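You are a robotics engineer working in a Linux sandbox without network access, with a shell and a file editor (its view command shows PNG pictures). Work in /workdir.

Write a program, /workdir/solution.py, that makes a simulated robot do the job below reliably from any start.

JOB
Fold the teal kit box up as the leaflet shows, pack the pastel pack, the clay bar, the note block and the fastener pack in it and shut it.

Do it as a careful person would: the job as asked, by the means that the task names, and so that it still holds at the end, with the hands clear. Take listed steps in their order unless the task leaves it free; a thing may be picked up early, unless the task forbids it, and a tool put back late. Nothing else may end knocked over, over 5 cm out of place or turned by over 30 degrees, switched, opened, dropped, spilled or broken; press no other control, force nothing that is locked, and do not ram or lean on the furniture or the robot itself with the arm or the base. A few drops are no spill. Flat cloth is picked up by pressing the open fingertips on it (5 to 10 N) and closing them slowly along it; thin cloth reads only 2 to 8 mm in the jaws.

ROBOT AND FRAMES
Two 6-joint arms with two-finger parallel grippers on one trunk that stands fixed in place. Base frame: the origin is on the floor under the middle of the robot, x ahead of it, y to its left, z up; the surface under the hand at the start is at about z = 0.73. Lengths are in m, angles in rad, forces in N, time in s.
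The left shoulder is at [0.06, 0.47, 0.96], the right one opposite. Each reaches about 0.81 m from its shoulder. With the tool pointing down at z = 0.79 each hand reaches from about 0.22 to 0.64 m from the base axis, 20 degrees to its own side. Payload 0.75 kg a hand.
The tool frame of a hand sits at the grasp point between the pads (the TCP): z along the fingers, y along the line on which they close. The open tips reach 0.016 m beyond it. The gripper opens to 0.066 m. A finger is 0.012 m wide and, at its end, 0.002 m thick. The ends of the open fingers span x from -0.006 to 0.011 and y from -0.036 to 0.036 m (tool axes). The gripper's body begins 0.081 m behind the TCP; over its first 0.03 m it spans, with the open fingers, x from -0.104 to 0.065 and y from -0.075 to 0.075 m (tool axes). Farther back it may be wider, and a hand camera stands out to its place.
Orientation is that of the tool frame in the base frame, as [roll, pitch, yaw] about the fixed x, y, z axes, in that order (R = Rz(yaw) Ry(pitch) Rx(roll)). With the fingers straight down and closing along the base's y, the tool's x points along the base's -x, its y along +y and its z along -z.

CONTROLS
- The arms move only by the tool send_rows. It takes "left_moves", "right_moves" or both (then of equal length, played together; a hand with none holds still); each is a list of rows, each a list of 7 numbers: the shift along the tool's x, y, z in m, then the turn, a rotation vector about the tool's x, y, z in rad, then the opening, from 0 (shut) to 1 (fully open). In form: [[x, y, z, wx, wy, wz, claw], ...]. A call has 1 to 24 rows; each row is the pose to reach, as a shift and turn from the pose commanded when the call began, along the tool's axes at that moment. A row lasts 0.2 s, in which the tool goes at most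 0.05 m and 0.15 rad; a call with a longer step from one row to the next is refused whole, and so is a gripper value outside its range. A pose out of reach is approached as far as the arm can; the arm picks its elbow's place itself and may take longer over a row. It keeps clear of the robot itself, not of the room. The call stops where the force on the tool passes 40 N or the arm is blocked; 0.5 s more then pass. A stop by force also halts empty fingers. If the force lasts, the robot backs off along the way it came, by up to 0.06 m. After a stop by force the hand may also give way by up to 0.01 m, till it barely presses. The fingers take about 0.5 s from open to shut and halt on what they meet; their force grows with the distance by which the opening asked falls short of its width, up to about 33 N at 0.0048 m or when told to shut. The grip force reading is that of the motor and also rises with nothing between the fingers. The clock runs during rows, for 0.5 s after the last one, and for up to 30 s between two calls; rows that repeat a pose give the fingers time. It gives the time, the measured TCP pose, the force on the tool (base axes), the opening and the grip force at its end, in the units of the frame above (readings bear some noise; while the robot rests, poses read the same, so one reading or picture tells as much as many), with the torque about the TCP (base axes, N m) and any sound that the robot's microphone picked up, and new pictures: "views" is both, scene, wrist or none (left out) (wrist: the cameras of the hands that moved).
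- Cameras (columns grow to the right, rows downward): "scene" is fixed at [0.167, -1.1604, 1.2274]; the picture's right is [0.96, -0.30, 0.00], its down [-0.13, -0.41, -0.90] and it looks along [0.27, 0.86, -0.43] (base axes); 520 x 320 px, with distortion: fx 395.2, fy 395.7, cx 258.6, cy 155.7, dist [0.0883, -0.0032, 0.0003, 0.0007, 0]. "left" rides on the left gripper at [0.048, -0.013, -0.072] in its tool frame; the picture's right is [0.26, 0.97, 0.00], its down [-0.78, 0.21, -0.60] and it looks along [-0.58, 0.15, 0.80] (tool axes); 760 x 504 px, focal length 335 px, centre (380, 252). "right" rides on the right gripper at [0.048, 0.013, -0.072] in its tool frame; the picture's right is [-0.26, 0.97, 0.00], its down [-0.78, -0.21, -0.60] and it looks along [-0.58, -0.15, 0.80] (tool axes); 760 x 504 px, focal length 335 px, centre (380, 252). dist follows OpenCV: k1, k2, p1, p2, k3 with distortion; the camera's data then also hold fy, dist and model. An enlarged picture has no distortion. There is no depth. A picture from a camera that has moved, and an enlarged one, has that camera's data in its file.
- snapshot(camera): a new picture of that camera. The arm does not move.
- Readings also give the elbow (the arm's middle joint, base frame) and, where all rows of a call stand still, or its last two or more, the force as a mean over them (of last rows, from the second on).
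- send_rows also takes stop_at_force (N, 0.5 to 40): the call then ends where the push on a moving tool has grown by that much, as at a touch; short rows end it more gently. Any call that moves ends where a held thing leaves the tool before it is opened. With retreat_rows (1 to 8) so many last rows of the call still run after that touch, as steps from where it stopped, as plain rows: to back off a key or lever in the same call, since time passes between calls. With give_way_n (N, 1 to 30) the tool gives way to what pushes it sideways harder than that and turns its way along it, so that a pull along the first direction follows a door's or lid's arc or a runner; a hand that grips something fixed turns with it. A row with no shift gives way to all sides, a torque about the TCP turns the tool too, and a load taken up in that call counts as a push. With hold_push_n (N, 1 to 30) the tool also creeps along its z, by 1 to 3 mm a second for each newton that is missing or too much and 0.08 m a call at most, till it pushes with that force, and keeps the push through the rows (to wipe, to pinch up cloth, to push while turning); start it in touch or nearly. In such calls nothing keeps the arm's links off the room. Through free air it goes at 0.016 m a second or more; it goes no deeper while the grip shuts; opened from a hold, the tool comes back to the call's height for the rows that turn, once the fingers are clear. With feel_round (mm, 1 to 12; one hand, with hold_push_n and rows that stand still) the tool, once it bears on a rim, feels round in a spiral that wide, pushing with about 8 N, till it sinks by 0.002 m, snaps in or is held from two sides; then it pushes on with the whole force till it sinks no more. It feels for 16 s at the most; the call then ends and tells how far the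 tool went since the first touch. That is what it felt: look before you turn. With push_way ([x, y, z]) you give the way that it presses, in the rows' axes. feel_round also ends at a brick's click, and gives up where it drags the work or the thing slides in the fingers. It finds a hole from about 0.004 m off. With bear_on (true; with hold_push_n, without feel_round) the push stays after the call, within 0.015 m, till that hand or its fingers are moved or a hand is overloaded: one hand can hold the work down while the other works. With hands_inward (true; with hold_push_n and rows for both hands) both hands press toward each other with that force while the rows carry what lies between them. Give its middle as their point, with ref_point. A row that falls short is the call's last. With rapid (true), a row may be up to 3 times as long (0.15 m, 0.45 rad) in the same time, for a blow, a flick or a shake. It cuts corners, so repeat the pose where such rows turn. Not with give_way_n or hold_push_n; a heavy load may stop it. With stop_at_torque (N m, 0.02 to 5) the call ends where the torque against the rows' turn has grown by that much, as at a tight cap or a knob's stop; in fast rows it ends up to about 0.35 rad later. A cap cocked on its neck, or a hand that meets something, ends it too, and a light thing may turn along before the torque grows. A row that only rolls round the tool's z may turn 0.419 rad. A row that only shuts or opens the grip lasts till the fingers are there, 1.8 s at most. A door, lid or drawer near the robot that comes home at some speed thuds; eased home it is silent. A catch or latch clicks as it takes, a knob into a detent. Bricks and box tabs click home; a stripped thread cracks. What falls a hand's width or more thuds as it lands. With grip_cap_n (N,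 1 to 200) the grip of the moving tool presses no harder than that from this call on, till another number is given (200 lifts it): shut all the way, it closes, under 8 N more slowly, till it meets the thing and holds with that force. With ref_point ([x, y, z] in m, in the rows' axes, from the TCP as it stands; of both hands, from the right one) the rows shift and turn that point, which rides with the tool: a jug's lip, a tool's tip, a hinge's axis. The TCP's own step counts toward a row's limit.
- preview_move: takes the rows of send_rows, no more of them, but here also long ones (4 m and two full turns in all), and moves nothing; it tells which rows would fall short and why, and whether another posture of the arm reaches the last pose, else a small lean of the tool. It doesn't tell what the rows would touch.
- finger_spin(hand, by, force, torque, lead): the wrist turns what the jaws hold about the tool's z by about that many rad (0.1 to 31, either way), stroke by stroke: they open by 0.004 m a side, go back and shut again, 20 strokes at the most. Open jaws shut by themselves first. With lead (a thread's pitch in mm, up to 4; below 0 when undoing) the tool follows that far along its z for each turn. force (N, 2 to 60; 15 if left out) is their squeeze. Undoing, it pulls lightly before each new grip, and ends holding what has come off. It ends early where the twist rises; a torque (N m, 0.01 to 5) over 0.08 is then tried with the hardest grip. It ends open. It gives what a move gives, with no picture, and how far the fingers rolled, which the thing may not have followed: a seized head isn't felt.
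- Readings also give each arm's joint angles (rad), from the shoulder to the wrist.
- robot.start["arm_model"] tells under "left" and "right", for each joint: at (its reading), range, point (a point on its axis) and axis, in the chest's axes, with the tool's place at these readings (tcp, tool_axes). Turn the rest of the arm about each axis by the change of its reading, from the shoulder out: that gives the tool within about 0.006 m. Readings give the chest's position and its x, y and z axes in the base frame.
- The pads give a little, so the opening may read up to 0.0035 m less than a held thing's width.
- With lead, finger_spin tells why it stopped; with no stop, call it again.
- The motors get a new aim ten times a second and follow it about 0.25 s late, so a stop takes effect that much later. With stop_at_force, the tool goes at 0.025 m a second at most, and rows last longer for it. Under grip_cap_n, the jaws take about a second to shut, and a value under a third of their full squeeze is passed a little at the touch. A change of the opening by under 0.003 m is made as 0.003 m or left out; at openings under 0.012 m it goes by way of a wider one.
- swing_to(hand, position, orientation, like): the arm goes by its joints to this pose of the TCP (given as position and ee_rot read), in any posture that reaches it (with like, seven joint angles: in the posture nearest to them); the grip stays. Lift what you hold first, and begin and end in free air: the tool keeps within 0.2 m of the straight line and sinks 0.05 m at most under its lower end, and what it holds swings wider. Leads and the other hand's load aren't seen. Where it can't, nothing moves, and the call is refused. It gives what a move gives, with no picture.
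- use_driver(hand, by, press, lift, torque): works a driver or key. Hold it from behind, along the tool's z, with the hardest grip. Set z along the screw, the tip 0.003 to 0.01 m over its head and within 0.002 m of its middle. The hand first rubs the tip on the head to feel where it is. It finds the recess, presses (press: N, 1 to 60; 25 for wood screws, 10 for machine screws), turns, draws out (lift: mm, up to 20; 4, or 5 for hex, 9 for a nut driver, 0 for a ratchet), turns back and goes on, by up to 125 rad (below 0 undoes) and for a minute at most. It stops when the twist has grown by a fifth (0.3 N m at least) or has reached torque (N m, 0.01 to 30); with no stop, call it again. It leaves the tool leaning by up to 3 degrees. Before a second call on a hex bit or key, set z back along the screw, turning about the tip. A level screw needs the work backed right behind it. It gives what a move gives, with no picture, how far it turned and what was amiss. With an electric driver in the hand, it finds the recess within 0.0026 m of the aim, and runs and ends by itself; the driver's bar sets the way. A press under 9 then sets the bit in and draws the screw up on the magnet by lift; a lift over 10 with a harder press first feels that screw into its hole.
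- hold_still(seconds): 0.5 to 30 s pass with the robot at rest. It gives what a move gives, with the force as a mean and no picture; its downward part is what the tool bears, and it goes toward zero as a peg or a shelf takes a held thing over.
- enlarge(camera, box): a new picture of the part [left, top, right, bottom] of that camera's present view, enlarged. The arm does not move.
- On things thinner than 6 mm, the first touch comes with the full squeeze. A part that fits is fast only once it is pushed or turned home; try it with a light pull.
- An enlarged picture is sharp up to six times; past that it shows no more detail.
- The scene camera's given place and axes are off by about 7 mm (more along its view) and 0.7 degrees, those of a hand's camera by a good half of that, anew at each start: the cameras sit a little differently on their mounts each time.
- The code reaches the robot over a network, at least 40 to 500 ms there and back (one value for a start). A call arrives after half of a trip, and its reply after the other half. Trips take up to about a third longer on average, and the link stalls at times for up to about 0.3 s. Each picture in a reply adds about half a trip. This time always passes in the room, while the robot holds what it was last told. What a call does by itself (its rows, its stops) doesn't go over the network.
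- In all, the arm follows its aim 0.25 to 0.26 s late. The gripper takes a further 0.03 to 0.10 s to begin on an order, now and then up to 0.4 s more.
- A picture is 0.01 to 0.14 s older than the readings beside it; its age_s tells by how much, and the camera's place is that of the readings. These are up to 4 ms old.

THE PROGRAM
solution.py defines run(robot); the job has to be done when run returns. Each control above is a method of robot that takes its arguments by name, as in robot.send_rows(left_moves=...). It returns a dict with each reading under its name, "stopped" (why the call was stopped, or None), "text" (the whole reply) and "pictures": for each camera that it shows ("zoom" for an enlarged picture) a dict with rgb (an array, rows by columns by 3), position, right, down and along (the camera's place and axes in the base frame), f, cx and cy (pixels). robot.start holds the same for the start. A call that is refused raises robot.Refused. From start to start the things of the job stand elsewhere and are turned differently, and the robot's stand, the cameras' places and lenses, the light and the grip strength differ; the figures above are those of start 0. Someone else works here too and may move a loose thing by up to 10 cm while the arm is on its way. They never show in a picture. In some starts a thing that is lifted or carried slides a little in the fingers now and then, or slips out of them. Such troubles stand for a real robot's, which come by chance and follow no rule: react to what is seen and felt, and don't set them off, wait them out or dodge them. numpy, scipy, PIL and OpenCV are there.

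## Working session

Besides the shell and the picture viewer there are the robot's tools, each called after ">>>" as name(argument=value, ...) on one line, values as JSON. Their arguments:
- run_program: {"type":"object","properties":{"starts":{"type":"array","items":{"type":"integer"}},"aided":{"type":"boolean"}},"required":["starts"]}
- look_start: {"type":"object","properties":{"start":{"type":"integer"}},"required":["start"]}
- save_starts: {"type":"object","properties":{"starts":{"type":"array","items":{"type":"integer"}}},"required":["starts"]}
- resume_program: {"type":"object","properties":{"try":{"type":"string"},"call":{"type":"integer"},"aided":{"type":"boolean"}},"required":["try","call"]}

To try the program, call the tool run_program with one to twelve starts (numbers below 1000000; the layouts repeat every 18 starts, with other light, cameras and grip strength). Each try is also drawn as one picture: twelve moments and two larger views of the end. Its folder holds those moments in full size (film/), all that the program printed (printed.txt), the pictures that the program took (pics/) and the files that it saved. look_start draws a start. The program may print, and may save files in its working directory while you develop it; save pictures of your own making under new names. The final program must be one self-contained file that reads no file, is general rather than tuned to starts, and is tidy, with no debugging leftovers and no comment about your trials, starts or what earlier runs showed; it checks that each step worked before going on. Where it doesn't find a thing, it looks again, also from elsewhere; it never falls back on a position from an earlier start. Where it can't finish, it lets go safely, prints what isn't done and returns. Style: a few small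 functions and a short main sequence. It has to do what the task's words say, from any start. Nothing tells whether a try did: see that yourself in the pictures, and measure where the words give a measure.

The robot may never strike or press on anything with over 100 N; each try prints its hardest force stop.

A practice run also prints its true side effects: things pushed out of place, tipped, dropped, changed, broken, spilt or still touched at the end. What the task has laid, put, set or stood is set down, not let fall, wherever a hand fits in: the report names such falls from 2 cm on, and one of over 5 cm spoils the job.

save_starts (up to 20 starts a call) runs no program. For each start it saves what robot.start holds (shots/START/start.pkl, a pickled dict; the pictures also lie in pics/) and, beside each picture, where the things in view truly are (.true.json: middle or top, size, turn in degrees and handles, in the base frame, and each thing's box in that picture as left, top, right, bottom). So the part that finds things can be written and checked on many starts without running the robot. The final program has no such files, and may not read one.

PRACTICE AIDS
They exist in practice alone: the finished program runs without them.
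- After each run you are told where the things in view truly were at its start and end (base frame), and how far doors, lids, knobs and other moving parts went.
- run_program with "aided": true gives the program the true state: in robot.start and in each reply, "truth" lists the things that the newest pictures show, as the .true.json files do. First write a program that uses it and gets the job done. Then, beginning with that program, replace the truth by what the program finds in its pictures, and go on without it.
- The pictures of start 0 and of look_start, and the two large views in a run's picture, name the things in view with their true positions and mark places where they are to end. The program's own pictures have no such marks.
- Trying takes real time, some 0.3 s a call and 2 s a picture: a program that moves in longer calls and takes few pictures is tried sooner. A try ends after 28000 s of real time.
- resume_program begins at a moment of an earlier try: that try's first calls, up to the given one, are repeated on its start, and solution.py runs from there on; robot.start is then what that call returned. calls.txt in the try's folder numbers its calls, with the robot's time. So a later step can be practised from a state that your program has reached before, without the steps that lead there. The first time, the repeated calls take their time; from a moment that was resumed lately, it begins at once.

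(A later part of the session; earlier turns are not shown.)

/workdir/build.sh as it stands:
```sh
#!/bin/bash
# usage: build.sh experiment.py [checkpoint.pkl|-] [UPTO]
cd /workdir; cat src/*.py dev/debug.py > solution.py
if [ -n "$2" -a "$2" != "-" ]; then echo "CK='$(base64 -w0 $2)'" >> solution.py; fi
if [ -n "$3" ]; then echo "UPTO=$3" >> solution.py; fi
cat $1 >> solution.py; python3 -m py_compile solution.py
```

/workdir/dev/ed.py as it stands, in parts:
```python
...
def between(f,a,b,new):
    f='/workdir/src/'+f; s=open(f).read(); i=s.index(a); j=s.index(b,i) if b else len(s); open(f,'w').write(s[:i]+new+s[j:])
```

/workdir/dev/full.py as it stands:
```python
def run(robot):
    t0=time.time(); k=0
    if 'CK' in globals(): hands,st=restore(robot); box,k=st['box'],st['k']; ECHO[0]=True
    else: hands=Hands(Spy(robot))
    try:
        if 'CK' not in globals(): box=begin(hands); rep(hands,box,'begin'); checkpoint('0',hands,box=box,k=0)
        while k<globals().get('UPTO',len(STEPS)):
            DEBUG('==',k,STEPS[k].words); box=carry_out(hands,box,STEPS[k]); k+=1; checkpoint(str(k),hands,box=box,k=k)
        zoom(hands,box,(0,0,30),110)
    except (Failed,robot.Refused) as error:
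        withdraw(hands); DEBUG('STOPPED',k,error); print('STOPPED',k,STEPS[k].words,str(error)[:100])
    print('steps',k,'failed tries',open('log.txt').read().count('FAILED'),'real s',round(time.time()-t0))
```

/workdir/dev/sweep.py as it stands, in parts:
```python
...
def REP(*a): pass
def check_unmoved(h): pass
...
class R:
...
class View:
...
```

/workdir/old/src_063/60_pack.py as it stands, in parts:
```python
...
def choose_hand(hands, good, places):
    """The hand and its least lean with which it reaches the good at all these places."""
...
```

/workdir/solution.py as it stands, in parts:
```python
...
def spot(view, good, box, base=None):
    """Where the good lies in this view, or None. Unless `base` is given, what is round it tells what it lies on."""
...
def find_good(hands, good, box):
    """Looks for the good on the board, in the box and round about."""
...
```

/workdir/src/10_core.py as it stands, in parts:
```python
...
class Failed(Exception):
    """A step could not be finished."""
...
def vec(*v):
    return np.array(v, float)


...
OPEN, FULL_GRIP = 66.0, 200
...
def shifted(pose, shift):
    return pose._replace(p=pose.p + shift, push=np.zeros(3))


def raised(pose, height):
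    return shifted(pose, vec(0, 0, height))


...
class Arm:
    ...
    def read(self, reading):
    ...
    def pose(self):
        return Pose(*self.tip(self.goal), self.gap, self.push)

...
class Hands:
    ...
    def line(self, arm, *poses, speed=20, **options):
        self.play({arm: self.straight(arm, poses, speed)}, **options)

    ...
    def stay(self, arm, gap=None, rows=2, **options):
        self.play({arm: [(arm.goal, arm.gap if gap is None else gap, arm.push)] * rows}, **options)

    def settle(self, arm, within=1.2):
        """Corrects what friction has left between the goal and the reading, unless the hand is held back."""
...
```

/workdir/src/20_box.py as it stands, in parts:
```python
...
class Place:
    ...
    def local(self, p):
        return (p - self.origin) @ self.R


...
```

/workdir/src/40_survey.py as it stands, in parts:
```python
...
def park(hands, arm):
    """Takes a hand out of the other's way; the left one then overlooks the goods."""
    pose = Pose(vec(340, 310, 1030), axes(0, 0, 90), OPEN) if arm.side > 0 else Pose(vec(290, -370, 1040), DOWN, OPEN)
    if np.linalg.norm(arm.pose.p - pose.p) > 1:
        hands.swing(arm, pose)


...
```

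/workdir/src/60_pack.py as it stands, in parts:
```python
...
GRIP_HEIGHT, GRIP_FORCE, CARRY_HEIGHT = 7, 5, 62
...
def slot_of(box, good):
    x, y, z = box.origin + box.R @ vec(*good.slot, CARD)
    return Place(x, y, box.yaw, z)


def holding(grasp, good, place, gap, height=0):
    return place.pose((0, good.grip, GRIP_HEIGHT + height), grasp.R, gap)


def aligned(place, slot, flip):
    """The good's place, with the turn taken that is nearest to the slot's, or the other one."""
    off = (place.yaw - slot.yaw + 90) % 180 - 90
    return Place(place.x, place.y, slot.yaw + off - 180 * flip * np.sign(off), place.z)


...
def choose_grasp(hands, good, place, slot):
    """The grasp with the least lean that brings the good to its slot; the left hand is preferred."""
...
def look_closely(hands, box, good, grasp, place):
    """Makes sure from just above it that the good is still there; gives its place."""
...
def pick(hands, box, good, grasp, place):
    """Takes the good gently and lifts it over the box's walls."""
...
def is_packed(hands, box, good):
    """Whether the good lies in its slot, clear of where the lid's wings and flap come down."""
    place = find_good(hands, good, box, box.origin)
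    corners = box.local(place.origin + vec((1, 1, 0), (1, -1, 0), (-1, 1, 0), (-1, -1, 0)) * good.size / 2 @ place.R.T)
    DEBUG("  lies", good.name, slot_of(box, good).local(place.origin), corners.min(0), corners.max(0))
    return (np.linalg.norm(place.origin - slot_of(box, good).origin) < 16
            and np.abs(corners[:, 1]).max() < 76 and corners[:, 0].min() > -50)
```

```bash
cd /workdir && cat src/47_goods.py src/50_moves.py src/60_pack.py src/70_main.py
```

```text
# ---------------------------------------------------------------- seeing the goods

# Size (width, length, height), colour (hues and least saturation), place in the box and where along it it is gripped.
Good = namedtuple("Good", "name size colour slot grip")
GOODS = (Good("note block", (38, 46, 17), (305, 372, 0.17), (24, -44), 10),
         Good("pastel pack", (46, 78, 17), (42, 68, 0.45), (29, 28), -22),
         Good("fastener pack", (32, 50, 18), (205, 240, 0.28), (-20, -41), 10),
         Good("clay bar", (30, 70, 18), (95, 142, 0.3), (-20, 30), -16))
WOOD, BOARD = (22, 42, 0.27), 9.0


def coloured(view, colour):
    low, high, saturation = colour
    hsv = cv2.cvtColor((view.rgb / view.arm.white).astype(np.float32), cv2.COLOR_RGB2HSV)
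    return (((hsv[..., 0] - low) % 360 < high - low) & (hsv[..., 1] > saturation) & (hsv[..., 2] > 35)).astype(np.uint8)


def clutter(hands, box):
    """Points of the board and the goods that lie to the left of the box."""
    park(hands, hands.left)
    view = View(hands, hands.left)
    mask = np.max([coloured(view, colour) for colour in [WOOD] + [good.colour for good in GOODS]], 0)
    pixels = np.argwhere(cv2.morphologyEx(mask, cv2.MORPH_OPEN, np.ones((7, 7))))[::3, ::-1] + 0.5
    points = onto_level(view.camera(), pixels, box.z + BOARD)
    return points[(box.local(points)[:, 1] > 84) & (np.abs(points[:, 0] - 410) < 220)]


def patches(view, good):
    """Outlines of the patches of the good's colour: first as they are, then with the glare that they touch."""
    colour, bright = coloured(view, good.colour), view.rgb.max(2)
    if colour.any():
        colour &= bright > 0.35 * np.percentile(bright[colour > 0], 90)
    glare = (bright > 170) & ((view.rgb / view.arm.white).min(2) > 0.6 * bright)
    for mask in (colour, colour | glare):
        mask = cv2.morphologyEx(cv2.morphologyEx(mask, cv2.MORPH_OPEN, np.ones((5, 5))), cv2.MORPH_CLOSE, np.ones((9, 9)))
        for contour in cv2.findContours(mask, cv2.RETR_LIST, cv2.CHAIN_APPROX_NONE)[0]:
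            hull = cv2.convexHull(contour)
            inside = cv2.fillConvexPoly(np.zeros_like(mask), hull, 1)
            if inside.sum() > 400 and colour[inside > 0].mean() > 0.15:
                yield hull, inside


def spot(view, good, box, base=None):
    """Where the good lies in this view, or None. Unless `base` is given, what is round it tells what it lies on."""
    for hull, inside in patches(view, good):
        ring = cv2.dilate(inside, np.ones((21, 21))) > cv2.dilate(inside, np.ones((9, 9)))
        z = base or box.z + (BOARD if coloured(view, WOOD)[ring].mean() > 0.25
                             else CARD * (card_and_ground(view.rgb)[0][ring].mean() > 0.3))
        points = onto_level(view.camera(), hull[:, 0] + 0.5, z + good.size[2] - 2)
        (x, y), sides, yaw = cv2.minAreaRect(points[:, :2].astype(np.float32))
        excess = np.sort(sides) - good.size[:2]
        DEBUG_SPOT(view, good, hull, x, y, yaw, z, excess)
        if (excess > -5).all() and (excess < 10).all():
            return Place(x, y, yaw + 90 * (sides[0] > sides[1]), z)
    return None


def find_good(hands, good, box, near):
    """Looks for the good near that point and then round about, from several sides because of glare."""
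    points = [near[:2], (380, box.y + 240), (box.x, box.y), (300, 260), (460, 200), (box.x + 120, box.y + 60), (box.x, box.y - 120)]
    for x, y in points:
        arm, other = (hands.left, hands.right)[::1 if y > box.y + 55 else -1]
        park(hands, other)
        for toward, lean in ((90, 22), (90, 40), (160, 25)):
            pose = looking_at(vec(x, y, box.z), axes(toward * arm.side, lean, -90 * arm.side), 330)
            place = arm.reaches(pose) and spot(view_at(hands, arm, pose), good, box)
            if place:
                return place
    raise Failed(f"the {good.name} is not found")


# ---------------------------------------------------------------- handling card

def by_finger(box, point, toward, lean, gap, push=(0, 0, 0), tilt=0):
    """The pose in which the finger on the side `toward` has its tip at the point; the jaws open along that heading."""
    R = Rx(tilt) @ axes(toward, lean, toward + 90 * np.sign(sin(-135 - toward)))
    y = R[:, 1] * np.sign(R[:, 1] @ heading(toward))
    return box.pose(vec(*point) - y * gap / 2, R, gap, push)


def on_panel(box, name, point, fingers, camera, gap):
    """The pose that straddles a panel; the point and the directions of fingers and camera are those on the flat blank."""
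    R, t = box.frames()[name]
    z = unit((*fingers, 0))
    y = unit(np.cross(z, (*camera, 0)))
    return Pose(t + R @ vec(*point, 0), R @ np.array([np.cross(y, z), y, z]).T, gap)


def tipped(box, pose, u, angle):
    """The pose after the box has been tipped backward (forward if negative) about its crease at u."""
    R, crease = box.R @ Ry(angle) @ box.R.T, box.origin + box.R @ vec(u, 0, CARD / 2)
    return pose._replace(p=crease + R @ (pose.p - crease), R=R @ pose.R)


def chord(box, name, point, crease, toward):
    """Length and slope of the line from a crease on the table to a point of the blank."""
    d = box.point(name, *point) - vec(*crease, CARD / 2)
    return np.hypot(d @ heading(toward), d[2]), np.degrees(np.arctan2(d[2], d @ heading(toward)))


def touch(hands, arm, pose):
    """Comes down on the card and bears on it with the pose's push."""
    hands.swing(arm, raised(pose, 110))
    hands.line(arm, raised(pose, 55))
    check_unmoved(hands)
    hands.line(arm, raised(pose, 8))
    hands.line(arm, pose, speed=3)


def hold_down(hands, arm, box, point, lean, force, change=(0, 10, 0)):
    """Pins the card to the table with the shut fingers. `lean` gives their axes, which may change so much for reach."""
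    touch(hands, arm, arm.first_reached([box.pose((*point, CARD + 1), axes(*(lean + f * vec(*change))), 1.5, (0, 0, -force))
                                         for f in np.linspace(0, 1, 11)]))


def let_go(hands, arm):
    pose = arm.pose
    hands.line(arm, raised(pose, 6), speed=3)
    hands.line(arm, raised(backed(pose, 50), 70))


def pinch(hands, arm, pose, *then, force=FULL_GRIP):
    """Comes down over the card with the jaws as open as in the pose, goes on through `then`, and shuts them on it."""
    hands.swing(arm, backed(pose, 85))
    hands.line(arm, backed(pose, 40))
    hands.settle(arm)
    check_unmoved(hands)
    hands.line(arm, pose, *then, speed=10)
    hands.stay(arm, 0, 3 if force == FULL_GRIP else 7, grip_cap_n=force)


def hold_front(hands, arm, box):
    """Holds the box by its locked front wall, leaning aside to leave the room over it to the other hand."""
    pinch(hands, arm, box.pose((-63, 40 * arm.side, 31), axes(90 * arm.side, 42 if arm.side > 0 else 20, -90), 26), force=14)
    if not 6 < arm.width < 14:
        raise Failed("the front wall is not in the jaws")
    hands.line(arm, arm.pose._replace(push=vec(0, 0, -8)))


def release(hands, arm, gap):
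    hands.play({arm: [(arm.goal, gap, np.zeros(3))] * 2}, grip_cap_n=FULL_GRIP)
    hands.line(arm, backed(arm.pose, 80))


def take_a_set(hands):
    """Waits while a crease that is held bent loses some of its spring."""
    hands.robot.hold_still(seconds=12)


def withdraw(hands):
    """Lets go of whatever the hands hold and takes them clear, whatever they were doing."""
    for arm in (hands.right, hands.left):
        gap = min(OPEN, arm.width + 12)
        for move in (partial(hands.play, {arm: [(arm.goal, gap, np.zeros(3))] * 3}, grip_cap_n=FULL_GRIP),
                     lambda: hands.line(arm, backed(arm.pose, 60), raised(backed(arm.pose, 60), 60), speed=10)):
            try:
                if arm.pose.p[2] < TABLE + 200:
                    move()
            except (Failed, hands.robot.Refused):
                pass


class Arc:
    """The arc on which a panel turns up from the table: where its crease is, which way it lies, how far it reaches."""

    def __init__(self, box, crease, toward, reach, moment, tilt=0):
        self.box, self.crease, self.toward, self.reach = box, vec(*crease, CARD / 2), toward, reach
        self.lift, self.tilt = moment / reach, tilt

    def along(self, angle):
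        return heading(self.toward) * cos(angle) + (0, 0, sin(angle))

    def pose(self, angle, depth, lean, gap, push=(0, 0, 0), clear=0):
        """The outer finger against the panel's edge, with its tip `depth` beyond it, or `clear` farther out."""
        edge = self.crease + self.reach * self.along(angle) - CARD / 2 * self.along(angle + 90)
        tip = edge - depth * self.along(max(angle, 85 - lean)) + clear * heading(self.toward)
        return by_finger(self.box, tip, self.toward, lean, gap, push, self.tilt)

    def turn_up(self, hands, arm, rest, angle, leans, gap):
        """Presses a fingertip on the edge and lifts it by friction until the tip is under it and turns it on."""
        first = min(15, self.reach * sin(rest))

        def pose(a, clear=0):
            depth = np.interp(a, (rest + 25, rest + 55), (first, 15 if first > 2 else first))
            press = (3 + 2.3 * self.lift) * np.interp(a, (25, 75), (1 - first / 30, 0 if first > 2 else 1))
            lift = self.lift * np.interp(a, (rest, rest + 14, 60, 90), (0, 1, 1, 1.4))
            push = lift * self.along(a + 90) - max(press, 11 * (a == 0)) * self.along(a)
            lean = np.interp(a, (rest + 20, angle), leans)
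            return arm.first_reached([self.pose(a, depth, lean + more, gap, push * (not clear), clear) for more in range(20)])

        start, down = pose(rest, 5 + first / 4), vec(0, 0, -3 * (first < 15))
        hands.swing(arm, backed(start, 70))
        hands.line(arm, backed(start, 7))
        hands.settle(arm)
        hands.line(arm, start._replace(push=down), speed=2)
        hands.line(arm, pose(rest)._replace(push=pose(rest).push + down), speed=1.5)
        angles = np.linspace(rest + np.degrees(8 / self.reach), angle, int((angle - rest) / 11) + 1)
        hands.line(arm, *map(pose, angles), speed=16)
        REP(hands, self.box, 'turned', 'scene')
        return pose


# ---------------------------------------------------------------- moving the box

# Where the box is worked on: its x, the y that it need not pass, and the room that it needs to its left.
Station = namedtuple("Station", "x y room")


def free_y(box, station, obstacles):
    """The y nearest to the station's at which the box keeps clear of the obstacles."""
    rim = box.moved(station.x, 0, 0).place(RIM[:, 0].astype(int), np.c_[RIM[:, 1:3], np.zeros(len(RIM))])
    rim = rim[(rim[:, 2] < box.z + 40) & (rim[:, 1] > 70)]
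    d = obstacles[:, None] - rim
    return min(station.y, d[..., 1][np.abs(d[..., 0]) < 20].min(initial=np.inf) - station.room)


def slide(hands, box, x, y):
    """Slides the box to a place, square to the robot: by its right side if that stands, else under the fingertips."""
    corner = (x, box.y) if y > box.y else (box.x, y)
    way = [box.moved(*corner, 0), box.moved(x, y, 0)]
    if box.fold(("side", -1)) > 70:
        def grip(b, gap=0):
            return on_panel(b, ("side", -1), (0, -104), (0, 1), (-1, 0), gap)

        pinch(hands, hands.right, grip(box, 26))
        hands.line(hands.right, *map(grip, way), speed=12)
        release(hands, hands.right, 22)
    else:
        def press(b, drag=np.zeros(3)):
            return b.pose((50, -10, CARD), axes(0, 0, -90), OPEN)._replace(push=drag + (0, 0, -8))

        touch(hands, hands.right, press(box))
        for before, after in zip([box] + way, way):
            step = after.origin - before.origin
            drag = 4.5 * step / max(np.linalg.norm(step), 4)
            hands.line(hands.right, press(before, drag), press(after, drag), speed=10)
        hands.stay(hands.right)
        REP(hands, box, 'dragged')
        let_go(hands, hands.right)
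    return way[-1]


def bring(hands, box, station):
    """Moves the box to the station unless it is there."""
    for _ in range(4):
        y = free_y(box, station, clutter(hands, box))
        DEBUG("  bring", box.x, box.y, box.yaw, "to", station.x, y)
        if -5 < box.x - station.x < 14 and -16 < box.y - y < 5 and abs(box.yaw) < 5:
            return box
        box = observe(hands, slide(hands, box, station.x + 4, y - 2), {})
    raise Failed("the box does not go where there is room to work on it")


# ---------------------------------------------------------------- packing

GRIP_HEIGHT, GRIP_FORCE, CARRY_HEIGHT = 7, 5, 62

# The hand that takes a good, its axes in the good's frame, and whether that frame is turned end for end.
Grasp = namedtuple("Grasp", "arm R flip")


def slot_of(box, good):
    x, y, z = box.origin + box.R @ vec(*good.slot, CARD)
    return Place(x, y, box.yaw, z)


def holding(grasp, good, place, gap, height=0):
    return place.pose((0, good.grip, GRIP_HEIGHT + height), grasp.R, gap)


def aligned(place, slot, flip):
    """The good's place, with the turn taken that is nearest to the slot's, or the other one."""
    off = (place.yaw - slot.yaw + 90) % 180 - 90
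    return Place(place.x, place.y, slot.yaw + off - 180 * flip * np.sign(off), place.z)


def can_carry(grasp, good, place, slot):
    """Whether the hand gets all the way from the place to the slot without a joint coming to its end."""
    place = aligned(place, slot, grasp.flip)
    way = np.linspace((place.x, place.y, place.yaw, place.z), (slot.x, slot.y, slot.yaw, slot.z), 25)
    return all(grasp.arm.reaches(holding(grasp, good, Place(*at), 0, height)) for at in way for height in (0, CARRY_HEIGHT))


def choose_grasp(hands, good, place, slot):
    """The grasp with the least lean that brings the good to its slot; the left hand is preferred."""
    leans = sorted([(lean, hands.left) for lean in range(16, 46, 2)] + [(lean, hands.right) for lean in range(12, 30, 2)],
                   key=lambda option: option[0] - 6 * option[1].side)
    for flip in (0, 1):
        for lean, arm in leans:
            for camera in (-90, 90):
                grasp = Grasp(arm, axes(90 * arm.side, lean, camera * arm.side), flip)
                if can_carry(grasp, good, place, slot):
                    return grasp
    raise Failed(f"the {good.name} is out of reach")


def look_closely(hands, box, good, grasp, place):
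    """Makes sure from just above it that the good is still there; gives its place."""
    over = holding(grasp, good, place, OPEN, 60)
    hands.swing(grasp.arm, raised(over, 50))
    for aside in (0, -55, 55):
        hands.line(grasp.arm, shifted(over, place.R @ vec(aside, 0, abs(aside) / 2)))
        hands.settle(grasp.arm)
        seen = spot(View(hands, grasp.arm), good, box)
        if seen and np.linalg.norm(seen.origin - place.origin) < 15:
            return aligned(seen, place, 0)
    raise Failed(f"the {good.name} has been moved")


def pick(hands, box, good, grasp, place):
    """Takes the good gently and lifts it over the box's walls."""
    arm, gap = grasp.arm, min(OPEN, good.size[0] + (8 if (np.abs(box.local(place.origin)) < 80).all() else 20))
    hands.line(arm, *[holding(grasp, good, place, gap, height) for height in (50, 22, 0)], speed=10)
    hands.settle(arm, 2)
    hands.stay(arm, 0, 8, grip_cap_n=GRIP_FORCE)
    REP(hands, box, 'gripped')
    if abs(arm.width + 1 - good.size[0]) > 5:
        raise Failed(f"the {good.name} is not in the jaws")
    hands.line(arm, raised(arm.pose, box.z + CARRY_HEIGHT - arm.pose.p[2]), speed=12)


def put(hands, box, good, grasp):
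    """Carries the good to its slot, allows for how it sits in the jaws, and sets it down."""
    arm, slot = grasp.arm, slot_of(box, good)
    grip = holding(grasp, good, slot, 0)
    hands.line(arm, raised(grip, box.z + CARRY_HEIGHT - grip.p[2]), speed=14)
    hands.settle(arm)
    if arm.width < good.size[0] - 7:
        raise Failed(f"the {good.name} has slipped out")
    check_unmoved(hands)
    tip = arm.tip(arm.q)[0]
    if held := spot(View(hands, arm), good, box, tip[2] - GRIP_HEIGHT):
        off = slot.local(held.origin + arm.pose.p - tip)[1]
        grip = shifted(grip, box.R @ vec(0, -np.clip(off, -15, 15), 0))
    hands.line(arm, raised(grip, 25), speed=10)
    hands.line(arm, raised(grip, -1), speed=4)
    REP(hands, box, 'set', 'scene')
    hands.stay(arm, arm.width + 5, 4, grip_cap_n=FULL_GRIP)
    hands.line(arm, raised(arm.pose, 20), speed=5)
    hands.line(arm, raised(arm.pose, 70))


def pack(hands, box, good):
    slot, place = slot_of(box, good), find_good(hands, good, box, (380, box.y + 240))
    grasp = choose_grasp(hands, good, place, slot)
    park(hands, hands.right if grasp.arm is hands.left else hands.left)
    pick(hands, box, good, grasp, look_closely(hands, box, good, grasp, aligned(place, slot, grasp.flip)))
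    put(hands, box, good, grasp)
    return box


def is_packed(hands, box, good):
    """Whether the good lies in its slot, clear of where the lid's wings and flap come down."""
    place = find_good(hands, good, box, box.origin)
    corners = box.local(place.origin + vec((1, 1, 0), (1, -1, 0), (-1, 1, 0), (-1, -1, 0)) * good.size / 2 @ place.R.T)
    DEBUG("  lies", good.name, slot_of(box, good).local(place.origin), corners.min(0), corners.max(0))
    return (np.linalg.norm(place.origin - slot_of(box, good).origin) < 16
            and np.abs(corners[:, 1]).max() < 76 and corners[:, 0].min() > -50)


# ---------------------------------------------------------------- the job

# What is to be done, where and how; the creases that it may turn (name: range); and how to tell that it is done.
Step = namedtuple("Step", "words station action loose is_done")
SIDES, FRONT, BACK = Station(310, -125, 17), Station(375, -102, 8), Station(329, -100, 9)
HANDED = {1: "left", -1: "right"}
LID = {"back": (0, 90), "lid": (-12, 96)}


def folded_to(*least):
    return lambda hands, box: all(box.fold(name) > angle for name, angle in least)


def ear_step(name, station, action):
    return Step(f"turn in the {HANDED[name[1]]} {name[0]}", station, action, {name: (-24, 96)}, folded_to((name, 76)))


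STEPS = [
    *[Step(f"fold up the {HANDED[s]} side", SIDES, partial(fold_side, s=s),
           {("side", s): (0, 100), ("front ear", s): (-30, 0), ("back ear", s): (-30, 0)}, folded_to((("side", s), 76)))
      for s in (-1, 1)],
    *[ear_step(("front ear", s), FRONT, partial(twist_ear, end=-1, s=s)) for s in (1, -1)],
    Step("crease the front wall", FRONT, crease_front, {"front": (0, 90)}, folded_to(("front", 15))),
    Step("raise the front wall", FRONT, raise_front, {"front": (0, 90)}, folded_to(("front", 40))),
    Step("lock the front wall", FRONT, lock_front, {"front": (0, 90), "top": (0, 96), "inner": (0, 102)},
         lambda hands, box: hands.clicks > 0 and box.fold("front") > 80),
    ear_step(("back ear", 1), BACK, push_ear),
    ear_step(("back ear", -1), BACK, partial(twist_ear, end=1, s=-1)),
    Step("crease the back wall", BACK, crease_back, {"back": (0, 60), "lid": (-10, 20)}, folded_to(("back", 10))),
    Step("raise the back wall", BACK, raise_back, LID, folded_to(("back", 35), ("lid", 10))),
    *[Step(f"fold the {HANDED[s]} wing", BACK, partial(fold_wing, s=s), {**LID, ("wing", s): (0, 110)},
           folded_to((("wing", s), 82))) for s in (-1, 1)],
    Step("fold the flap", BACK, fold_flap, {**LID, "flap": (0, 100)}, folded_to(("flap", 50))),
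    Step("press the front wall home", BACK, press_front, {}, folded_to(("front", 84))),
    *[Step(f"pack the {good.name}", BACK, partial(pack, good=good), {}, partial(is_packed, good=good)) for good in GOODS],
    Step("shut the lid", BACK, shut, LID, lambda hands, box: box.fold("back") + box.fold("lid") > 178),
]


def carry_out(hands, box, step):
    """Works at a step, and looks, until it is done; gives the box as it is then."""
    reason = "it does not stay so"
    for _ in range(5):
        try:
            box = bring(hands, box, step.station)
            park(hands, hands.right)
            box = step.action(hands, box)
        except (Failed, hands.robot.Refused) as error:
            reason = str(error)
            DEBUG("  FAILED", step.words, reason[:150])
            withdraw(hands)
        box = observe(hands, box, step.loose)
        REP(hands, box, step.words)
        if step.is_done(hands, box):
            return box
    raise Failed(reason)


def begin(hands):
    """Finds the blank and calibrates on it; a blank that was moved meanwhile calls for another go."""
    for tries_left in (2, 1, 0):
        try:
            return observe(hands, survey(hands), {})
        except Failed:
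            if not tries_left:
                raise


def run(robot):
    hands, todo = Hands(robot), list(STEPS)
    try:
        box = begin(hands)
        while todo:
            box = carry_out(hands, box, todo[0])
            todo.pop(0)
    except (Failed, robot.Refused) as error:
        withdraw(hands)
        print(f"Stopped: {error}. Not done: {'; '.join(step.words for step in todo)}.")
```

```bash
cd /workdir && cat src/55_fold.py; cat dev/sweep.py; cat dev/ed.py
```

```text
# ---------------------------------------------------------------- sides and ears

def fold_side(hands, box, s):
    """Prises the left (s = 1) or the right (s = -1) side off the table or, if it stands off, folds it past square."""
    pusher, holder = (hands.left, hands.right)[::s]
    hold_down(hands, holder, box, *(((10, 0), (-65, 25, 115)) if s > 0 else ((10, 35), (100, 40, 190))), 16)
    arc, rest = Arc(box, (-15, 81.5 * s), 90 * s, 43.1, 200), box.fold(("side", s))
    if rest < 4:
        back = [arc.turn_up(hands, pusher, 0, 42, (9, 9), 56)(38, 16)]
        folds = {("side", s): 18}
    else:
        pose = arc.turn_up(hands, pusher, rest, 145, (14, 37), 36)
        hands.settle(pusher, 2)
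        take_a_set(hands)
        back = [pose(a, 1) for a in (125, 110, 95, 80)] + [pose(70, 8)]
        folds = {("side", s): 88, ("front ear", s): -18, ("back ear", s): -18}
    hands.line(pusher, *back, raised(back[-1], 70), speed=12)
    let_go(hands, holder)
    return box.folded(folds)


def twist_ear(hands, box, end, s):
    """Twists a front (end = -1) or back (end = 1) ear well past square while the left hand holds the box."""
    def grip(angle, gap=0):
        return on_panel(box.folded({name: angle}), name, (end * 102, s * 106), (0.17 * end, -s), (end * s, 0), gap)

    name = ("front ear" if end < 0 else "back ear", s)
    if end < 0:
        hold_down(hands, hands.left, box, (138, 92), (115, 28, -150), 10)
    else:
        hold_front(hands, hands.left, box)
    pinch(hands, hands.right, grip(box.fold(name), 26))
    REP(hands, box, 'pinched')
    hands.line(hands.right, *map(grip, np.linspace(box.fold(name), 149, 12)))
    REP(hands, box, 'twisted', 'scene')
    take_a_set(hands)
    hands.line(hands.right, *map(grip, np.linspace(149, 90, 6)))
    release(hands, hands.right, 22)
    release(hands, hands.left, 18 * (end > 0))
    return box.folded({name: 88})


def push_ear(hands, box):
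    """Pushes the left back ear well past square with the shut fingers, as two hands have no room to twist it."""
    def against(angle, lean, clear):
        R, inward = axes(108, lean, -90), heading(-angle - 90)
        flank = np.array([(x * (4.9 + 0.3 * d), y * (3 + 0.425 * d), 20 - d) for d in (0, 20) for x in (1, -1) for y in (1, -1)])
        standoff = (flank @ R.T @ inward).max() + CARD / 2 + clear
        tip = vec(63.2, 81.5, 38) + 36 * heading(-angle) - standoff * inward + 20 * R[:, 2]
        return box.pose(tip, R, 1.5, 1.6 * inward * (angle > 0 and not clear))

    def pose(angle, clear=0):
        return hands.left.first_reached([against(angle, lean, clear) for lean in range(26, 37)])

    rest = box.fold(("back ear", 1))
    hold_front(hands, hands.right, box)
    hands.swing(hands.left, raised(pose(rest, 9), 70))
    hands.line(hands.left, pose(rest, 9))
    hands.line(hands.left, *map(pose, np.linspace(rest, 149, 12)), speed=8)
    REP(hands, box, 'pushed')
    hands.settle(hands.left, 1.5)
    REP(hands, box, 'pushed', 'scene')
    take_a_set(hands)
    hands.line(hands.left, pose(130, 1), pose(110, 1), pose(90, 1), pose(75, 3), backed(pose(75, 3), 70), speed=12)
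    release(hands, hands.right, 26)
    return box.folded({("back ear", 1): 88})


# ---------------------------------------------------------------- the front wall

def crease_front(hands, box):
    """Pins the front wall and tips the box's body up over it, so that the wall stands off the table afterwards."""
    hold_down(hands, hands.left, box, (-82, -15), (130, 33, 175), 16)
    grip = on_panel(box, ("side", -1), (35, -104), (-0.36, 1), (-1, 0), 24)
    pinch(hands, hands.right, grip)
    arc = [tipped(box, grip._replace(gap=0), -66.5, -a) for a in np.linspace(0, 54, 7)]
    hands.line(hands.right, *arc, speed=12)
    REP(hands, box, 'tipped', 'scene')
    take_a_set(hands)
    hands.line(hands.right, *arc[:3:-1], speed=12)
    let_go(hands, hands.left)
    hands.line(hands.right, *arc[3::-1], speed=12)
    release(hands, hands.right, grip.gap)
    return box.folded({"front": 30})


def on_inner_wall(box, folds, radius, lean, gap, push=(0, 0, 0), clear=0):
    """The far fingertip on the inner wall's outer face, `radius` from its crease; folds: front, top and inner."""
    point = box.folded(dict(zip(("front", "top", "inner"), folds))).point("inner", -116.3 - radius, -42, -CARD / 2 - clear)
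    return by_finger(box, point, 0, -lean, gap, push, 16)


def hold_floor(hands, box):
    """The left hand pins the floor, out of the way of the front wall's panels and of the right hand."""
    hold_down(hands, hands.left, box, (42, 20), (89, 29, 180), 22, change=(22, 5.5, 66))


def raise_front(hands, box):
    """Bends the front wall upright and lets it back, so that a fingertip can get behind it."""
    hold_floor(hands, box)
    reach, rest = chord(box, "inner", (-157, 0), (-66.5, 0), 180)
    pose = Arc(box, (-66.5, -42), 180, reach, 260, tilt=16).turn_up(hands, hands.right, rest, 96, (2, 15), OPEN)
    back = [pose(85, 1), pose(70, 1), pose(55, 1), pose(45, 6)]
    hands.line(hands.right, *back, raised(back[-1], 50), speed=12)
    let_go(hands, hands.left)
    return box.folded({"front": 48})


def roll_front(hands, box):
    """Rolls the top and the inner wall over the ears with one fingertip, and squeezes both walls together."""
    arm, rest = hands.right, [box.fold(name) for name in ("front", "top", "inner")]
    start = on_inner_wall(box, rest, 33, 14, 2, clear=20)
    hands.swing(arm, raised(start, 50))
    hands.line(arm, start)
    hands.settle(arm)
    hands.line(arm, on_inner_wall(box, rest, 33, 14, 2, clear=6), speed=5)
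    hands.insist(arm, on_inner_wall(box, np.maximum((70, 3, 3), rest), 34, 18, 20, (2, 0, 0), 2), speed=6)
    for folds, gap, push in (((89, 10, 10), 50, (3, 0, -1)), ((89, 30, 13), 60, (3, 0, -4)), ((88, 50, 13), 60, (1, 0, -6)),
                             ((87, 67, 13), 60, (0, 0, -7)), ((87, 84, 13), 60, (-1, 0, -7)), ((88, 96, 17), 60, (-2, 0, -7))):
        hands.insist(arm, on_inner_wall(box, np.maximum(folds, rest), 34, 18, gap, push), speed=6)
        REP(hands, box, str(folds), 'right')
    for inner, lean, radius in ((30, 12, 37), (44, 5, 41), (56, -3, 43)):
        far = box.local(on_inner_wall(box, (90, 96, inner), radius, 0, 0).p)
        pose = on_inner_wall(box, (90, 96, inner), radius, lean, (far[0] + 68) / cos(lean) + 3, (0, 0, -9))
        hands.insist(arm, pose, speed=5)
    hands.insist(arm, box.pose((-62, -42, 7), box.R.T @ pose.R, 0), speed=3)
    hands.stay(arm, 0, 4)
    REP(hands, box, 'squeezed', 'right')


def press_front(hands, box, meanwhile=lambda: None):
    """Presses on the front wall's top, lightly at first and then so hard that the inner wall goes right down."""
    arm, top = hands.left, box.pose((-60, 25, 51), axes(90, 35, 90), 1.5)
    hands.swing(arm, raised(backed(top, 30), 30))
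    hands.line(arm, raised(top, 6))
    hands.settle(arm)
    check_unmoved(hands)
    hands.line(arm, top._replace(push=vec(0, 0, -10)), speed=3)
    meanwhile()
    for force in (18, 26):
        hands.line(arm, top._replace(push=vec(0, 0, -force)), speed=3)
        hands.stay(arm)
        REP(hands, box, f'press {force} clicks {hands.clicks}', 'left')
    hands.line(arm, raised(top, 4), raised(backed(top, 30), 30))
    return box.folded({"front": 89, "top": 88, "inner": 92})


def lock_front(hands, box):
    """Brings the inner wall down and presses its tabs into the floor's slots while the squeeze on it is eased."""
    def ease():
        for force in (12, 7):
            hands.stay(hands.right, 0, 6, grip_cap_n=force)

    if box.fold("inner") < 70:
        hold_floor(hands, box)
        roll_front(hands, box)
        let_go(hands, hands.left)
    else:
        pinch(hands, hands.right, box.pose((-60, -42, 8), Rx(16) @ axes(0, 0, -90), 40))
    box = press_front(hands, box, ease)
    release(hands, hands.right, 30)
    return box


# ---------------------------------------------------------------- back wall, wings and flap

def crease_back(hands, box):
    """Tips the box's body backward by its front wall, so that the back wall and the lid stand off the table afterwards."""
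    grip = box.pose((-63, -42, 26), axes(0, 0, -90), 32)
    pinch(hands, hands.right, grip)
    arc = [tipped(box, grip._replace(gap=0, push=vec(0, 0, -2)), 66.5, a) for a in np.linspace(0, 54, 7)]
    hands.line(hands.right, *arc, speed=12)
    REP(hands, box, 'tipped', 'scene')
    take_a_set(hands)
    hands.line(hands.right, *arc[::-1], speed=12)
    release(hands, hands.right, grip.gap)
    return box.folded({"back": 22})


def wing_grip(box, s, back, lid, angle, gap=0):
    """The grip on a wing's far corner. The hand tilts outward as the wing turns, to keep the inner finger off the lid."""
    tilt = np.interp(angle, (40, 135), (0, 40))
    return on_panel(box.folded({"back": back, "lid": lid, ("wing", s): angle}), ("wing", s), (203, 103 * s),
                    (-cos(tilt), -s * sin(tilt)), (0, s), gap)


def raise_back(hands, box):
    """Folds the back wall up by the right wing, and bends the lid's crease so far that the lid stays up."""
    arm = hands.right
    hold_down(hands, hands.left, box, (-15, 12), (100, 32, 90), 20)
    reach, rest = chord(box, ("wing", -1), (218.7, -95), (66.5, 0), 0)
    Arc(box, (66.5, -95), 0, reach, 200).turn_up(hands, arm, rest, 100, (8, 4), 40)
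    hands.line(arm, wing_grip(box, -1, 91, 6, 0, 12), speed=6)
    hands.stay(arm, 0, 4)
    REP(hands, box, 'pinched', 'scene')
    take_a_set(hands)
    hands.line(arm, *[wing_grip(box, -1, back, lid, 0) for back, lid in ((88, 20), (70, 42), (50, 62), (55, 34))], speed=8)
    release(hands, arm, 30)
    let_go(hands, hands.left)
    return box.folded({"back": 47, "lid": 26})


def fold_wing(hands, box, s):
    """Pulls the lid upright by a wing and twists the wing well past square."""
    def grip(angle, gap=0):
        f = np.interp(angle, (30, 110), (0, 1))
        return wing_grip(box, s, 58 - 6 * f, 36 - 10 * f, angle, gap)

    arm, rest = hands.right, box.fold(("wing", s))
    hold_front(hands, hands.left, box)
    corner = wing_grip(box, s, box.fold("back"), box.fold("lid"), rest).p
    pinch(hands, arm, Pose(corner, Rx(12 * (s > 0)) @ grip(rest).R, 40), grip(rest, 10))
    REP(hands, box, 'pinched', 'scene')
    hands.line(arm, *map(grip, np.linspace(rest, 163, 13)))
    REP(hands, box, 'twisted', 'scene')
    take_a_set(hands)
    hands.line(arm, *map(grip, np.linspace(163, 100, 6)))
    release(hands, arm, 20)
    release(hands, hands.left, 18)
    return box.folded({("wing", s): 92})


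def fold_flap(hands, box):
    """Twists the flap past square while the lid goes back, out of the way of the goods."""
    def grip(back, lid, flap, gap=0):
        return on_panel(box.folded({"back": back, "lid": lid, "flap": flap}), "flap", (247, -10), (-1, 0), (0, -1), gap)

    arm, rest = hands.right, box.fold("flap")
    hold_front(hands, hands.left, box)
    upright = grip(58, 36, rest, 10)
    pinch(hands, arm, Pose(grip(box.fold("back"), box.fold("lid"), rest).p, upright.R, 44), upright)
    REP(hands, box, 'pinched', 'scene')
    hands.line(arm, *[grip(58 - 50 * f, 36 - 36 * f, rest + f * (130 - rest)) for f in np.linspace(0, 1, 13)])
    REP(hands, box, 'twisted', 'scene')
    hands.line(arm, grip(8, 0, 118), grip(8, 0, 105))
    release(hands, arm, 24)
    release(hands, hands.left, 18)
    return box.folded({"back": 11, "lid": 20, "flap": 66})


# ---------------------------------------------------------------- shutting

def on_lid(box, back, lid, along, lean, gap=OPEN, push=(0, 0, 0)):
    """The far fingertip on the lid's outer face, `along` from its hinge."""
    point = box.folded({"back": back, "lid": lid}).point("lid", 109.6 + along, -15, -CARD / 2)
    return by_finger(box, point, 0, lean, gap, push, 10)


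def on_flap(box, lid, flap, lean, gap, push):
    """The near fingertip on the flap's outer face."""
    point = box.folded({"back": 89, "lid": lid, "flap": flap}).point("flap", 252.3, -15, -CARD / 2)
    return by_finger(box, point, 180, -lean, gap, push, 10)


def lower_lid(hands, box):
    """Brings the lid over until the flap hangs above the front wall, and keeps it there under one fingertip."""
    arm = hands.right
    reach, rest = chord(box, "lid", (232.3, 0), (66.5, 0), 0)
    if rest < 95:
        hold_front(hands, hands.left, box)
        Arc(box, (66.5, -15), 0, reach - 2, 200, tilt=20).turn_up(hands, arm, rest, max(85, rest + 22), (2, 2), OPEN)
        hands.line(arm, on_lid(box, 75, 32, 104, 5), on_lid(box, 85, 40, 108, 5, push=(-1, 0, -1)),
                   on_lid(box, 90, 49, 106, 5, push=(-1, 0, -1)), speed=8)
        REP(hands, box, 'half', 'scene')
        release(hands, hands.left, 14)
    else:
        touch(hands, arm, on_lid(box, box.fold("back"), box.fold("lid"), 104, 5))
    hands.line(arm, on_lid(box, 89, 58, 106, 3, push=(0, 0, -1)), speed=5)


def tuck_flap(hands, box):
    """Tucks the flap in behind the front wall, with the left hand as a stop behind the box."""
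    stop = box.pose((82, 25, 33), axes(90, 40, -90), 1.5)
    over = shifted(raised(backed(stop, 50), 50), box.R @ vec(15, 0, 0))
    hands.line(hands.left, raised(hands.left.pose, 30))
    hands.swing(hands.left, over)
    hands.line(hands.left, shifted(stop, box.R @ vec(8, 0, 0)))
    hands.settle(hands.left)
    hands.line(hands.left, stop, speed=3)
    REP(hands, box, 'stop', 'scene')
    poses = [on_flap(box, lid, flap, lean, gap, (force, 0, -1)) for lid, flap, lean, gap, force in
             ((58, 66, 0, 34, 0), (63, 88, -5, 40, 1), (69, 108, -9, 44, 3), (75, 110, -10, 48, 3), (79, 105, -10, 52, 2))]
    poses += [on_lid(box, 90, lid, 72, lean, gap, (0, 0, -4)) for lid, lean, gap in ((80, -3, 62), (84, 4, OPEN), (87, 8, OPEN))]
    for pose in poses:
        hands.play({hands.left: [(hands.left.goal, 1.5, pose.push * (-1, -1, 0))],
                    hands.right: hands.straight(hands.right, [pose], 5)})
        REP(hands, box, 'tuck', 'scene')
    hands.line(hands.left, shifted(stop, box.R @ vec(12, 0, 0)), over)


def shut(hands, box):
    """Shuts the lid and presses it level; a lid that is nearly shut is only pressed, and a little lower."""
    if box.fold("back") + box.fold("lid") < 168:
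        lower_lid(hands, box)
        tuck_flap(hands, box)
        hands.line(hands.right, on_lid(box, 90, 90, 72, 8, push=(0, 0, -4)), speed=2)
    else:
        touch(hands, hands.right, on_lid(box, 90, 92, 100, 12, push=(0, 0, -4)))
    REP(hands, box, 'level', 'scene')
    take_a_set(hands)
    let_go(hands, hands.right)
    return box.folded({"back": 87, "lid": 93, "flap": 86})
"""Kinematic dry run of all steps over layouts, with clearances. usage: sweep.py layouts [steps]"""
import sys
exec(open('/workdir/dev/clear.py').read()); OFFLINE=True
def DEBUG(*a): pass
def REP(*a): pass
def check_unmoved(h): pass
def things(s):
    b,t=layout(s); G={g.name:Place(*(1000*vec(*t[g.name]['centre'][:2])),t[g.name]['yaw']+90,739) for g in GOODS}
    p=G['pastel pack']; c=p.origin-p.R@vec(45,45,9); return b,G,Place(c[0],c[1],p.yaw,730)
def solid(pl,sz): return _bx((-sz[0]/2,sz[0]/2),(-sz[1]/2,sz[1]/2),(0,sz[2]))@pl.R.T+pl.origin
ROWS=[]; NOTES=set()
def _play(self,paths,**o):
    n=max(map(len,paths.values()))
    for i in range(n):
        for arm,path in paths.items():
            q,g,p=path[min(i,len(path)-1)]
            if np.abs(q-arm.goal).max()>.5: NOTES.add(f'jump {arm.name} {arm.tip(q)[0].round()}')
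            if abs(q[4])<.25 and arm.tip(q)[0][2]<800: NOTES.add(f'singular {arm.name}')
            if q[2]<.5: NOTES.add(f'stretched {arm.name}')
            arm.goal=arm.q=q; arm.gap=g; arm.push=p; arm.width=max(g,WIDTH[0])
        if i%3==0 or i==n-1: ROWS.append((self.left.pose,self.right.pose,[a.name for a in paths]))
    self.clicks+=1
Hands.play=_play; WIDTH=[8.6]
class R:
    start=pickle.load(open('/workdir/shots/7/start.pkl','rb')); Refused=ZeroDivisionError
    def __getattr__(s,k): return lambda **kw: s.start
class View:
    def __init__(s,h,a): s.arm=a
def fit(views,box,loose): return box,True
def scene_masks(h): return None,np.zeros((9,9))
def table_colour(v): return np.ones(3)
_PT={}
def hp(pose):
    g=round(pose.gap/8)*8
    if g not in _PT: _PT[g]=np.vstack([cloud(v,14)[0] for v in hand_solids(Pose(np.zeros(3),np.eye(3),g)).values()])[::2]
    return _PT[g]@pose.R.T+pose.p
def one(s,only):
    global spot,clutter,find_blank,calibrate
    box,G,B=things(s); hands=Hands(R()); edge=solid(B,(170,190,9))[:,1].min(); ey=min(-265,box.y-145,edge+10-340)
    obst={'board':solid(B,(170,190,9)),**{g.name:solid(G[g.name],g.size) for g in GOODS}}
    eq={k:np.unique(ConvexHull(v).equations.round(6),axis=0) for k,v in obst.items()}
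    P=cloud(obst['board'],3)[0]
    clutter=lambda h,b:(park(h,h.left),P)[1]; find_blank=lambda h:box; calibrate=lambda h,v,b:(NOTES.add(f'views {len(v)}') if len(v)<13 else 0,b)[1]
    spot=lambda v,g,b,base=None: None if base else G[g.name]
    print(f'--- layout {s} edge {edge:.0f} easel {ey:.0f}')
    for k,step in [(-1,None)]+list(enumerate(STEPS)):
        ROWS.clear(); NOTES.clear(); WIDTH[0]=8.6
        try:
            if k<0: box=begin(hands)
            else:
                if 'pack' in step.words[:4]: g=step.action.keywords['good']; WIDTH[0]=g.size[0]; eq.pop(g.name); NOTES.add('%s %d'%((lambda a,l:(a.name,l))(*choose_hand(hands,g,(G[g.name],slot_of(box,g))))))
                b=bring(hands,box,step.station)
                if b is not box: NOTES.add(f'at {b.x:.0f},{b.y:.0f}')
                box=b; park(hands,hands.right)
                if k<2:
                    n=('side',(-1,1)[k]); step.action(hands,box); observe(hands,box,{}); park(hands,hands.right); step.action(hands,box.folded({n:20})); box=box.folded({n:88})
                else: box=step.action(hands,box)
                observe(hands,box,step.loose); step.is_done(hands,box)
        except Failed as e: NOTES.add('FAIL '+str(e)); break_=1
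        if only and k not in only: continue
        m={}; W=[]
        def note(n,d,p):
            if d<m.get(n,(999,))[0]: m[n]=(d,p.p)
        for l,r,mv in ROWS:
            pts={'left':hp(l),'right':hp(r)}
            for a,p in (('left',l),('right',r)):
                if a not in mv: continue
                Q=pts[a]
                note(a[0]+'.plat',np.maximum(Q[:,0]-180,Q[:,2]-833).min()-12,p)
                note(a[0]+'.easel',np.max([Q[:,1]-ey,(390+.35*(Q[:,2]-730)-Q[:,0])*.94,Q[:,2]-1000],0).min()-8,p)
                if Q[:,2].min()<790:
                    for n,e in eq.items(): note(a[0]+'.'+n.split()[0],(Q@e[:,:3].T+e[:,3]).max(1).min()-4,p)
            if np.linalg.norm(l.p-r.p)<330: d=cKDTree(pts['left']).query(pts['right'])[0].min()-22; note('hands',d,r if 'right' in mv else l); W.append((d,l,r))
        o=' '.join(f'{n}={d:.0f}@{p.round().astype(int).tolist()}'.replace(' ','') for n,(d,p) in m.items() if d<0)
        if 'hands' in o: w=min(W,key=lambda w:w[0]); o+=' '+gaps(w[2],None,w[1],8).split(' ')[0]
        if o or NOTES: print(k,step.words if step else 'begin',':',o,*sorted(NOTES)[:4])
if __name__=='__main__':
    for s in eval(sys.argv[1]): one(s,eval(sys.argv[2]) if len(sys.argv)>2 else None)
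def sub(f,a,b,n=1):
    f='/workdir/src/'+f; s=open(f).read(); assert s.count(a)==n,(f,a,s.count(a)); open(f,'w').write(s.replace(a,b))
def between(f,a,b,new):
    f='/workdir/src/'+f; s=open(f).read(); i=s.index(a); j=s.index(b,i) if b else len(s); open(f,'w').write(s[:i]+new+s[j:])
```

```bash
cd /workdir && cat > /tmp/e.py <<'EOF'
exec(open('/workdir/dev/ed.py').read())
between('60_pack.py','def pick(','def is_packed(','''def pick(hands, box, good, grasp, place):
    """Takes the good gently; in the box there is less room for the jaws."""
    arm, gap = grasp.arm, min(OPEN, good.size[0] + (8 if (np.abs(box.local(place.origin)) < 80).all() else 20))
    hands.line(arm, *[holding(grasp, good, place, gap, height) for height in (50, 22, 0)], speed=10)
    hands.settle(arm, 2)
    hands.stay(arm, 0, 8, grip_cap_n=GRIP_FORCE)
    REP(hands, box, 'gripped')
    if not holds(arm, good):
        raise Failed(f"the {good.name} is not in the jaws")


def holds(arm, good):
    return abs(arm.width + 1 - good.size[0]) < 6


def carry(hands, box, arm, grip):
    """Brings the good over the pose, just high enough to clear the box's walls."""
    hands.line(arm, *[raised(pose, box.z + CARRY_HEIGHT - pose.p[2]) for pose in (arm.pose, grip)], speed=13)
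    hands.settle(arm)


def set_down(hands, arm, grip):
    hands.line(arm, raised(grip, 25), speed=10)
    hands.line(arm, raised(grip, -1), speed=4)
    hands.stay(arm, arm.width + 5, 4, grip_cap_n=FULL_GRIP)
    hands.line(arm, raised(arm.pose, 20), speed=5)
    hands.line(arm, raised(arm.pose, 70))


def put(hands, box, good, grasp):
    """Carries the good to its slot, allows for how it sits in the jaws, and sets it down."""
    arm, slot = grasp.arm, slot_of(box, good)
    grip = holding(grasp, good, slot, 0)
    carry(hands, box, arm, grip)
    REP(hands, box, 'carried')
    if not holds(arm, good):
        raise Failed(f"the {good.name} has slipped out")
    check_unmoved(hands)
    tip = arm.tip(arm.q)[0]
    if held := spot(View(hands, arm), good, box, tip[2] - GRIP_HEIGHT):
        off = slot.local(held.origin + arm.pose.p - tip)[1]
        grip = shifted(grip, box.R @ vec(0, -np.clip(off, -15, 15), 0))
    set_down(hands, arm, grip)


def pack(hands, box, good):
    """Brings a good into its slot, or else back to where it lay."""
    slot, place = slot_of(box, good), find_good(hands, good, box, (380, box.y + 240))
    grasp = choose_grasp(hands, good, place, slot)
    park(hands, hands.right if grasp.arm is hands.left else hands.left)
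    place = look_closely(hands, box, good, grasp, aligned(place, slot, grasp.flip))
    pick(hands, box, good, grasp, place)
    try:
        put(hands, box, good, grasp)
    except Failed:
        if grasp.arm.gap == 0 and holds(grasp.arm, good):
            carry(hands, box, grasp.arm, holding(grasp, good, place, 0))
            set_down(hands, grasp.arm, holding(grasp, good, place, 0))
        raise
    return box


''')
s=open('/workdir/dev/sweep.py').read()
s=s.replace("""NOTES.add('%s %d'%((lambda a,l:(a.name,l))(*choose_hand(hands,g,(G[g.name],slot_of(box,g))))))""","""NOTES.add((lambda q:'%s lean %d flip %d'%(q.arm.name,np.degrees(np.arccos(-q.R[2,2])),q.flip))(choose_grasp(hands,g,G[g.name],slot_of(box,g))))""")
open('/workdir/dev/sweep.py','w').write(s)
EOF
python3 /tmp/e.py && ./build.sh dev/full.py && head -20 dev/clear.py && time python3 dev/sweep.py "[0,1,5,10]" "[15,16,17,18]"
```

```text
exec(open('/workdir/dev/lib.py').read())
from scipy.spatial import ConvexHull
import itertools
def _bx(x,y,z): return np.array(list(itertools.product(x,y,z)),float)
def hand_solids(pose):
    pr=lambda P,w: np.array([(x,y,-d) for x,d in P for y in (-w,w)],float)
    S={'rail':_bx((-20,15),(-76,76),(-113,-90)),'cam':pr(((18,100),(18,105),(52,108),(62,96),(50,86)),22),
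       'mount':pr(((-42,135),(-42,150),(-80,155),(-108,140),(-103,113),(-95,112)),32),'wrist':_bx((-42,20),(-35,35),(-230,-113))}
    for s in (1,-1):
        S['f+' if s>0 else 'f-']=np.array([(x,s*(pose.gap/2+y),-d) for d,xs,ys in ((0,(-4.9,4.9),(0,2.3)),(58,(-28,22),(4.5,27)),(90,(-22,15),(4.5,30))) for x in xs for y in ys])
    return {k:v@pose.R.T+pose.p for k,v in S.items()}
def cloud(c,step=2.5):
    h=ConvexHull(c); out=[]
    for i,j in {tuple(sorted(e)) for t in h.simplices for e in itertools.combinations(t,2)}:
        n=int(np.linalg.norm(c[i]-c[j])/step)+2; out.append(c[i]+np.linspace(0,1,n)[:,None]*(c[j]-c[i]))
    return np.vstack(out),np.unique(h.equations.round(6),axis=0)
def dist(a,b):
    return min((a[0]@b[1][:,:3].T+b[1][:,3]).max(1).min(),(b[0]@a[1][:,:3].T+a[1][:,3]).max(1).min())
def gaps(pose,box=None,other=None,limit=8):
    A={k:cloud(v) for k,v in hand_solids(pose).items()}; B={}
--- layout 0 edge -16 easel -346
15 pack the note block :  right lean 11 flip 0
16 pack the pastel pack :  left lean 21 flip 0
17 pack the fastener pack :  left lean 24 flip 0
18 pack the clay bar :  left lean 15 flip 0
--- layout 1 edge -56 easel -402
15 pack the note block :  right lean 11 flip 0
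16 pack the pastel pack :  left lean 29 flip 0
17 pack the fastener pack :  right lean 11 flip 0
18 pack the clay bar :  left lean 19 flip 0
--- layout 5 edge 12 easel -351
15 pack the note block :  left lean 29 flip 0
16 pack the pastel pack :  left lean 18 flip 0
17 pack the fastener pack :  left lean 21 flip 0
18 pack the clay bar :  left lean 15 flip 0
--- layout 10 edge -12 easel -342
15 pack the note block :  right lean 11 flip 0
16 pack the pastel pack :  left lean 18 flip 0
17 pack the fastener pack :  left lean 19 flip 0
18 pack the clay bar :  left lean 15 flip 0
real	0m4.030s
user	0m4.014s
sys	0m0.084s
```

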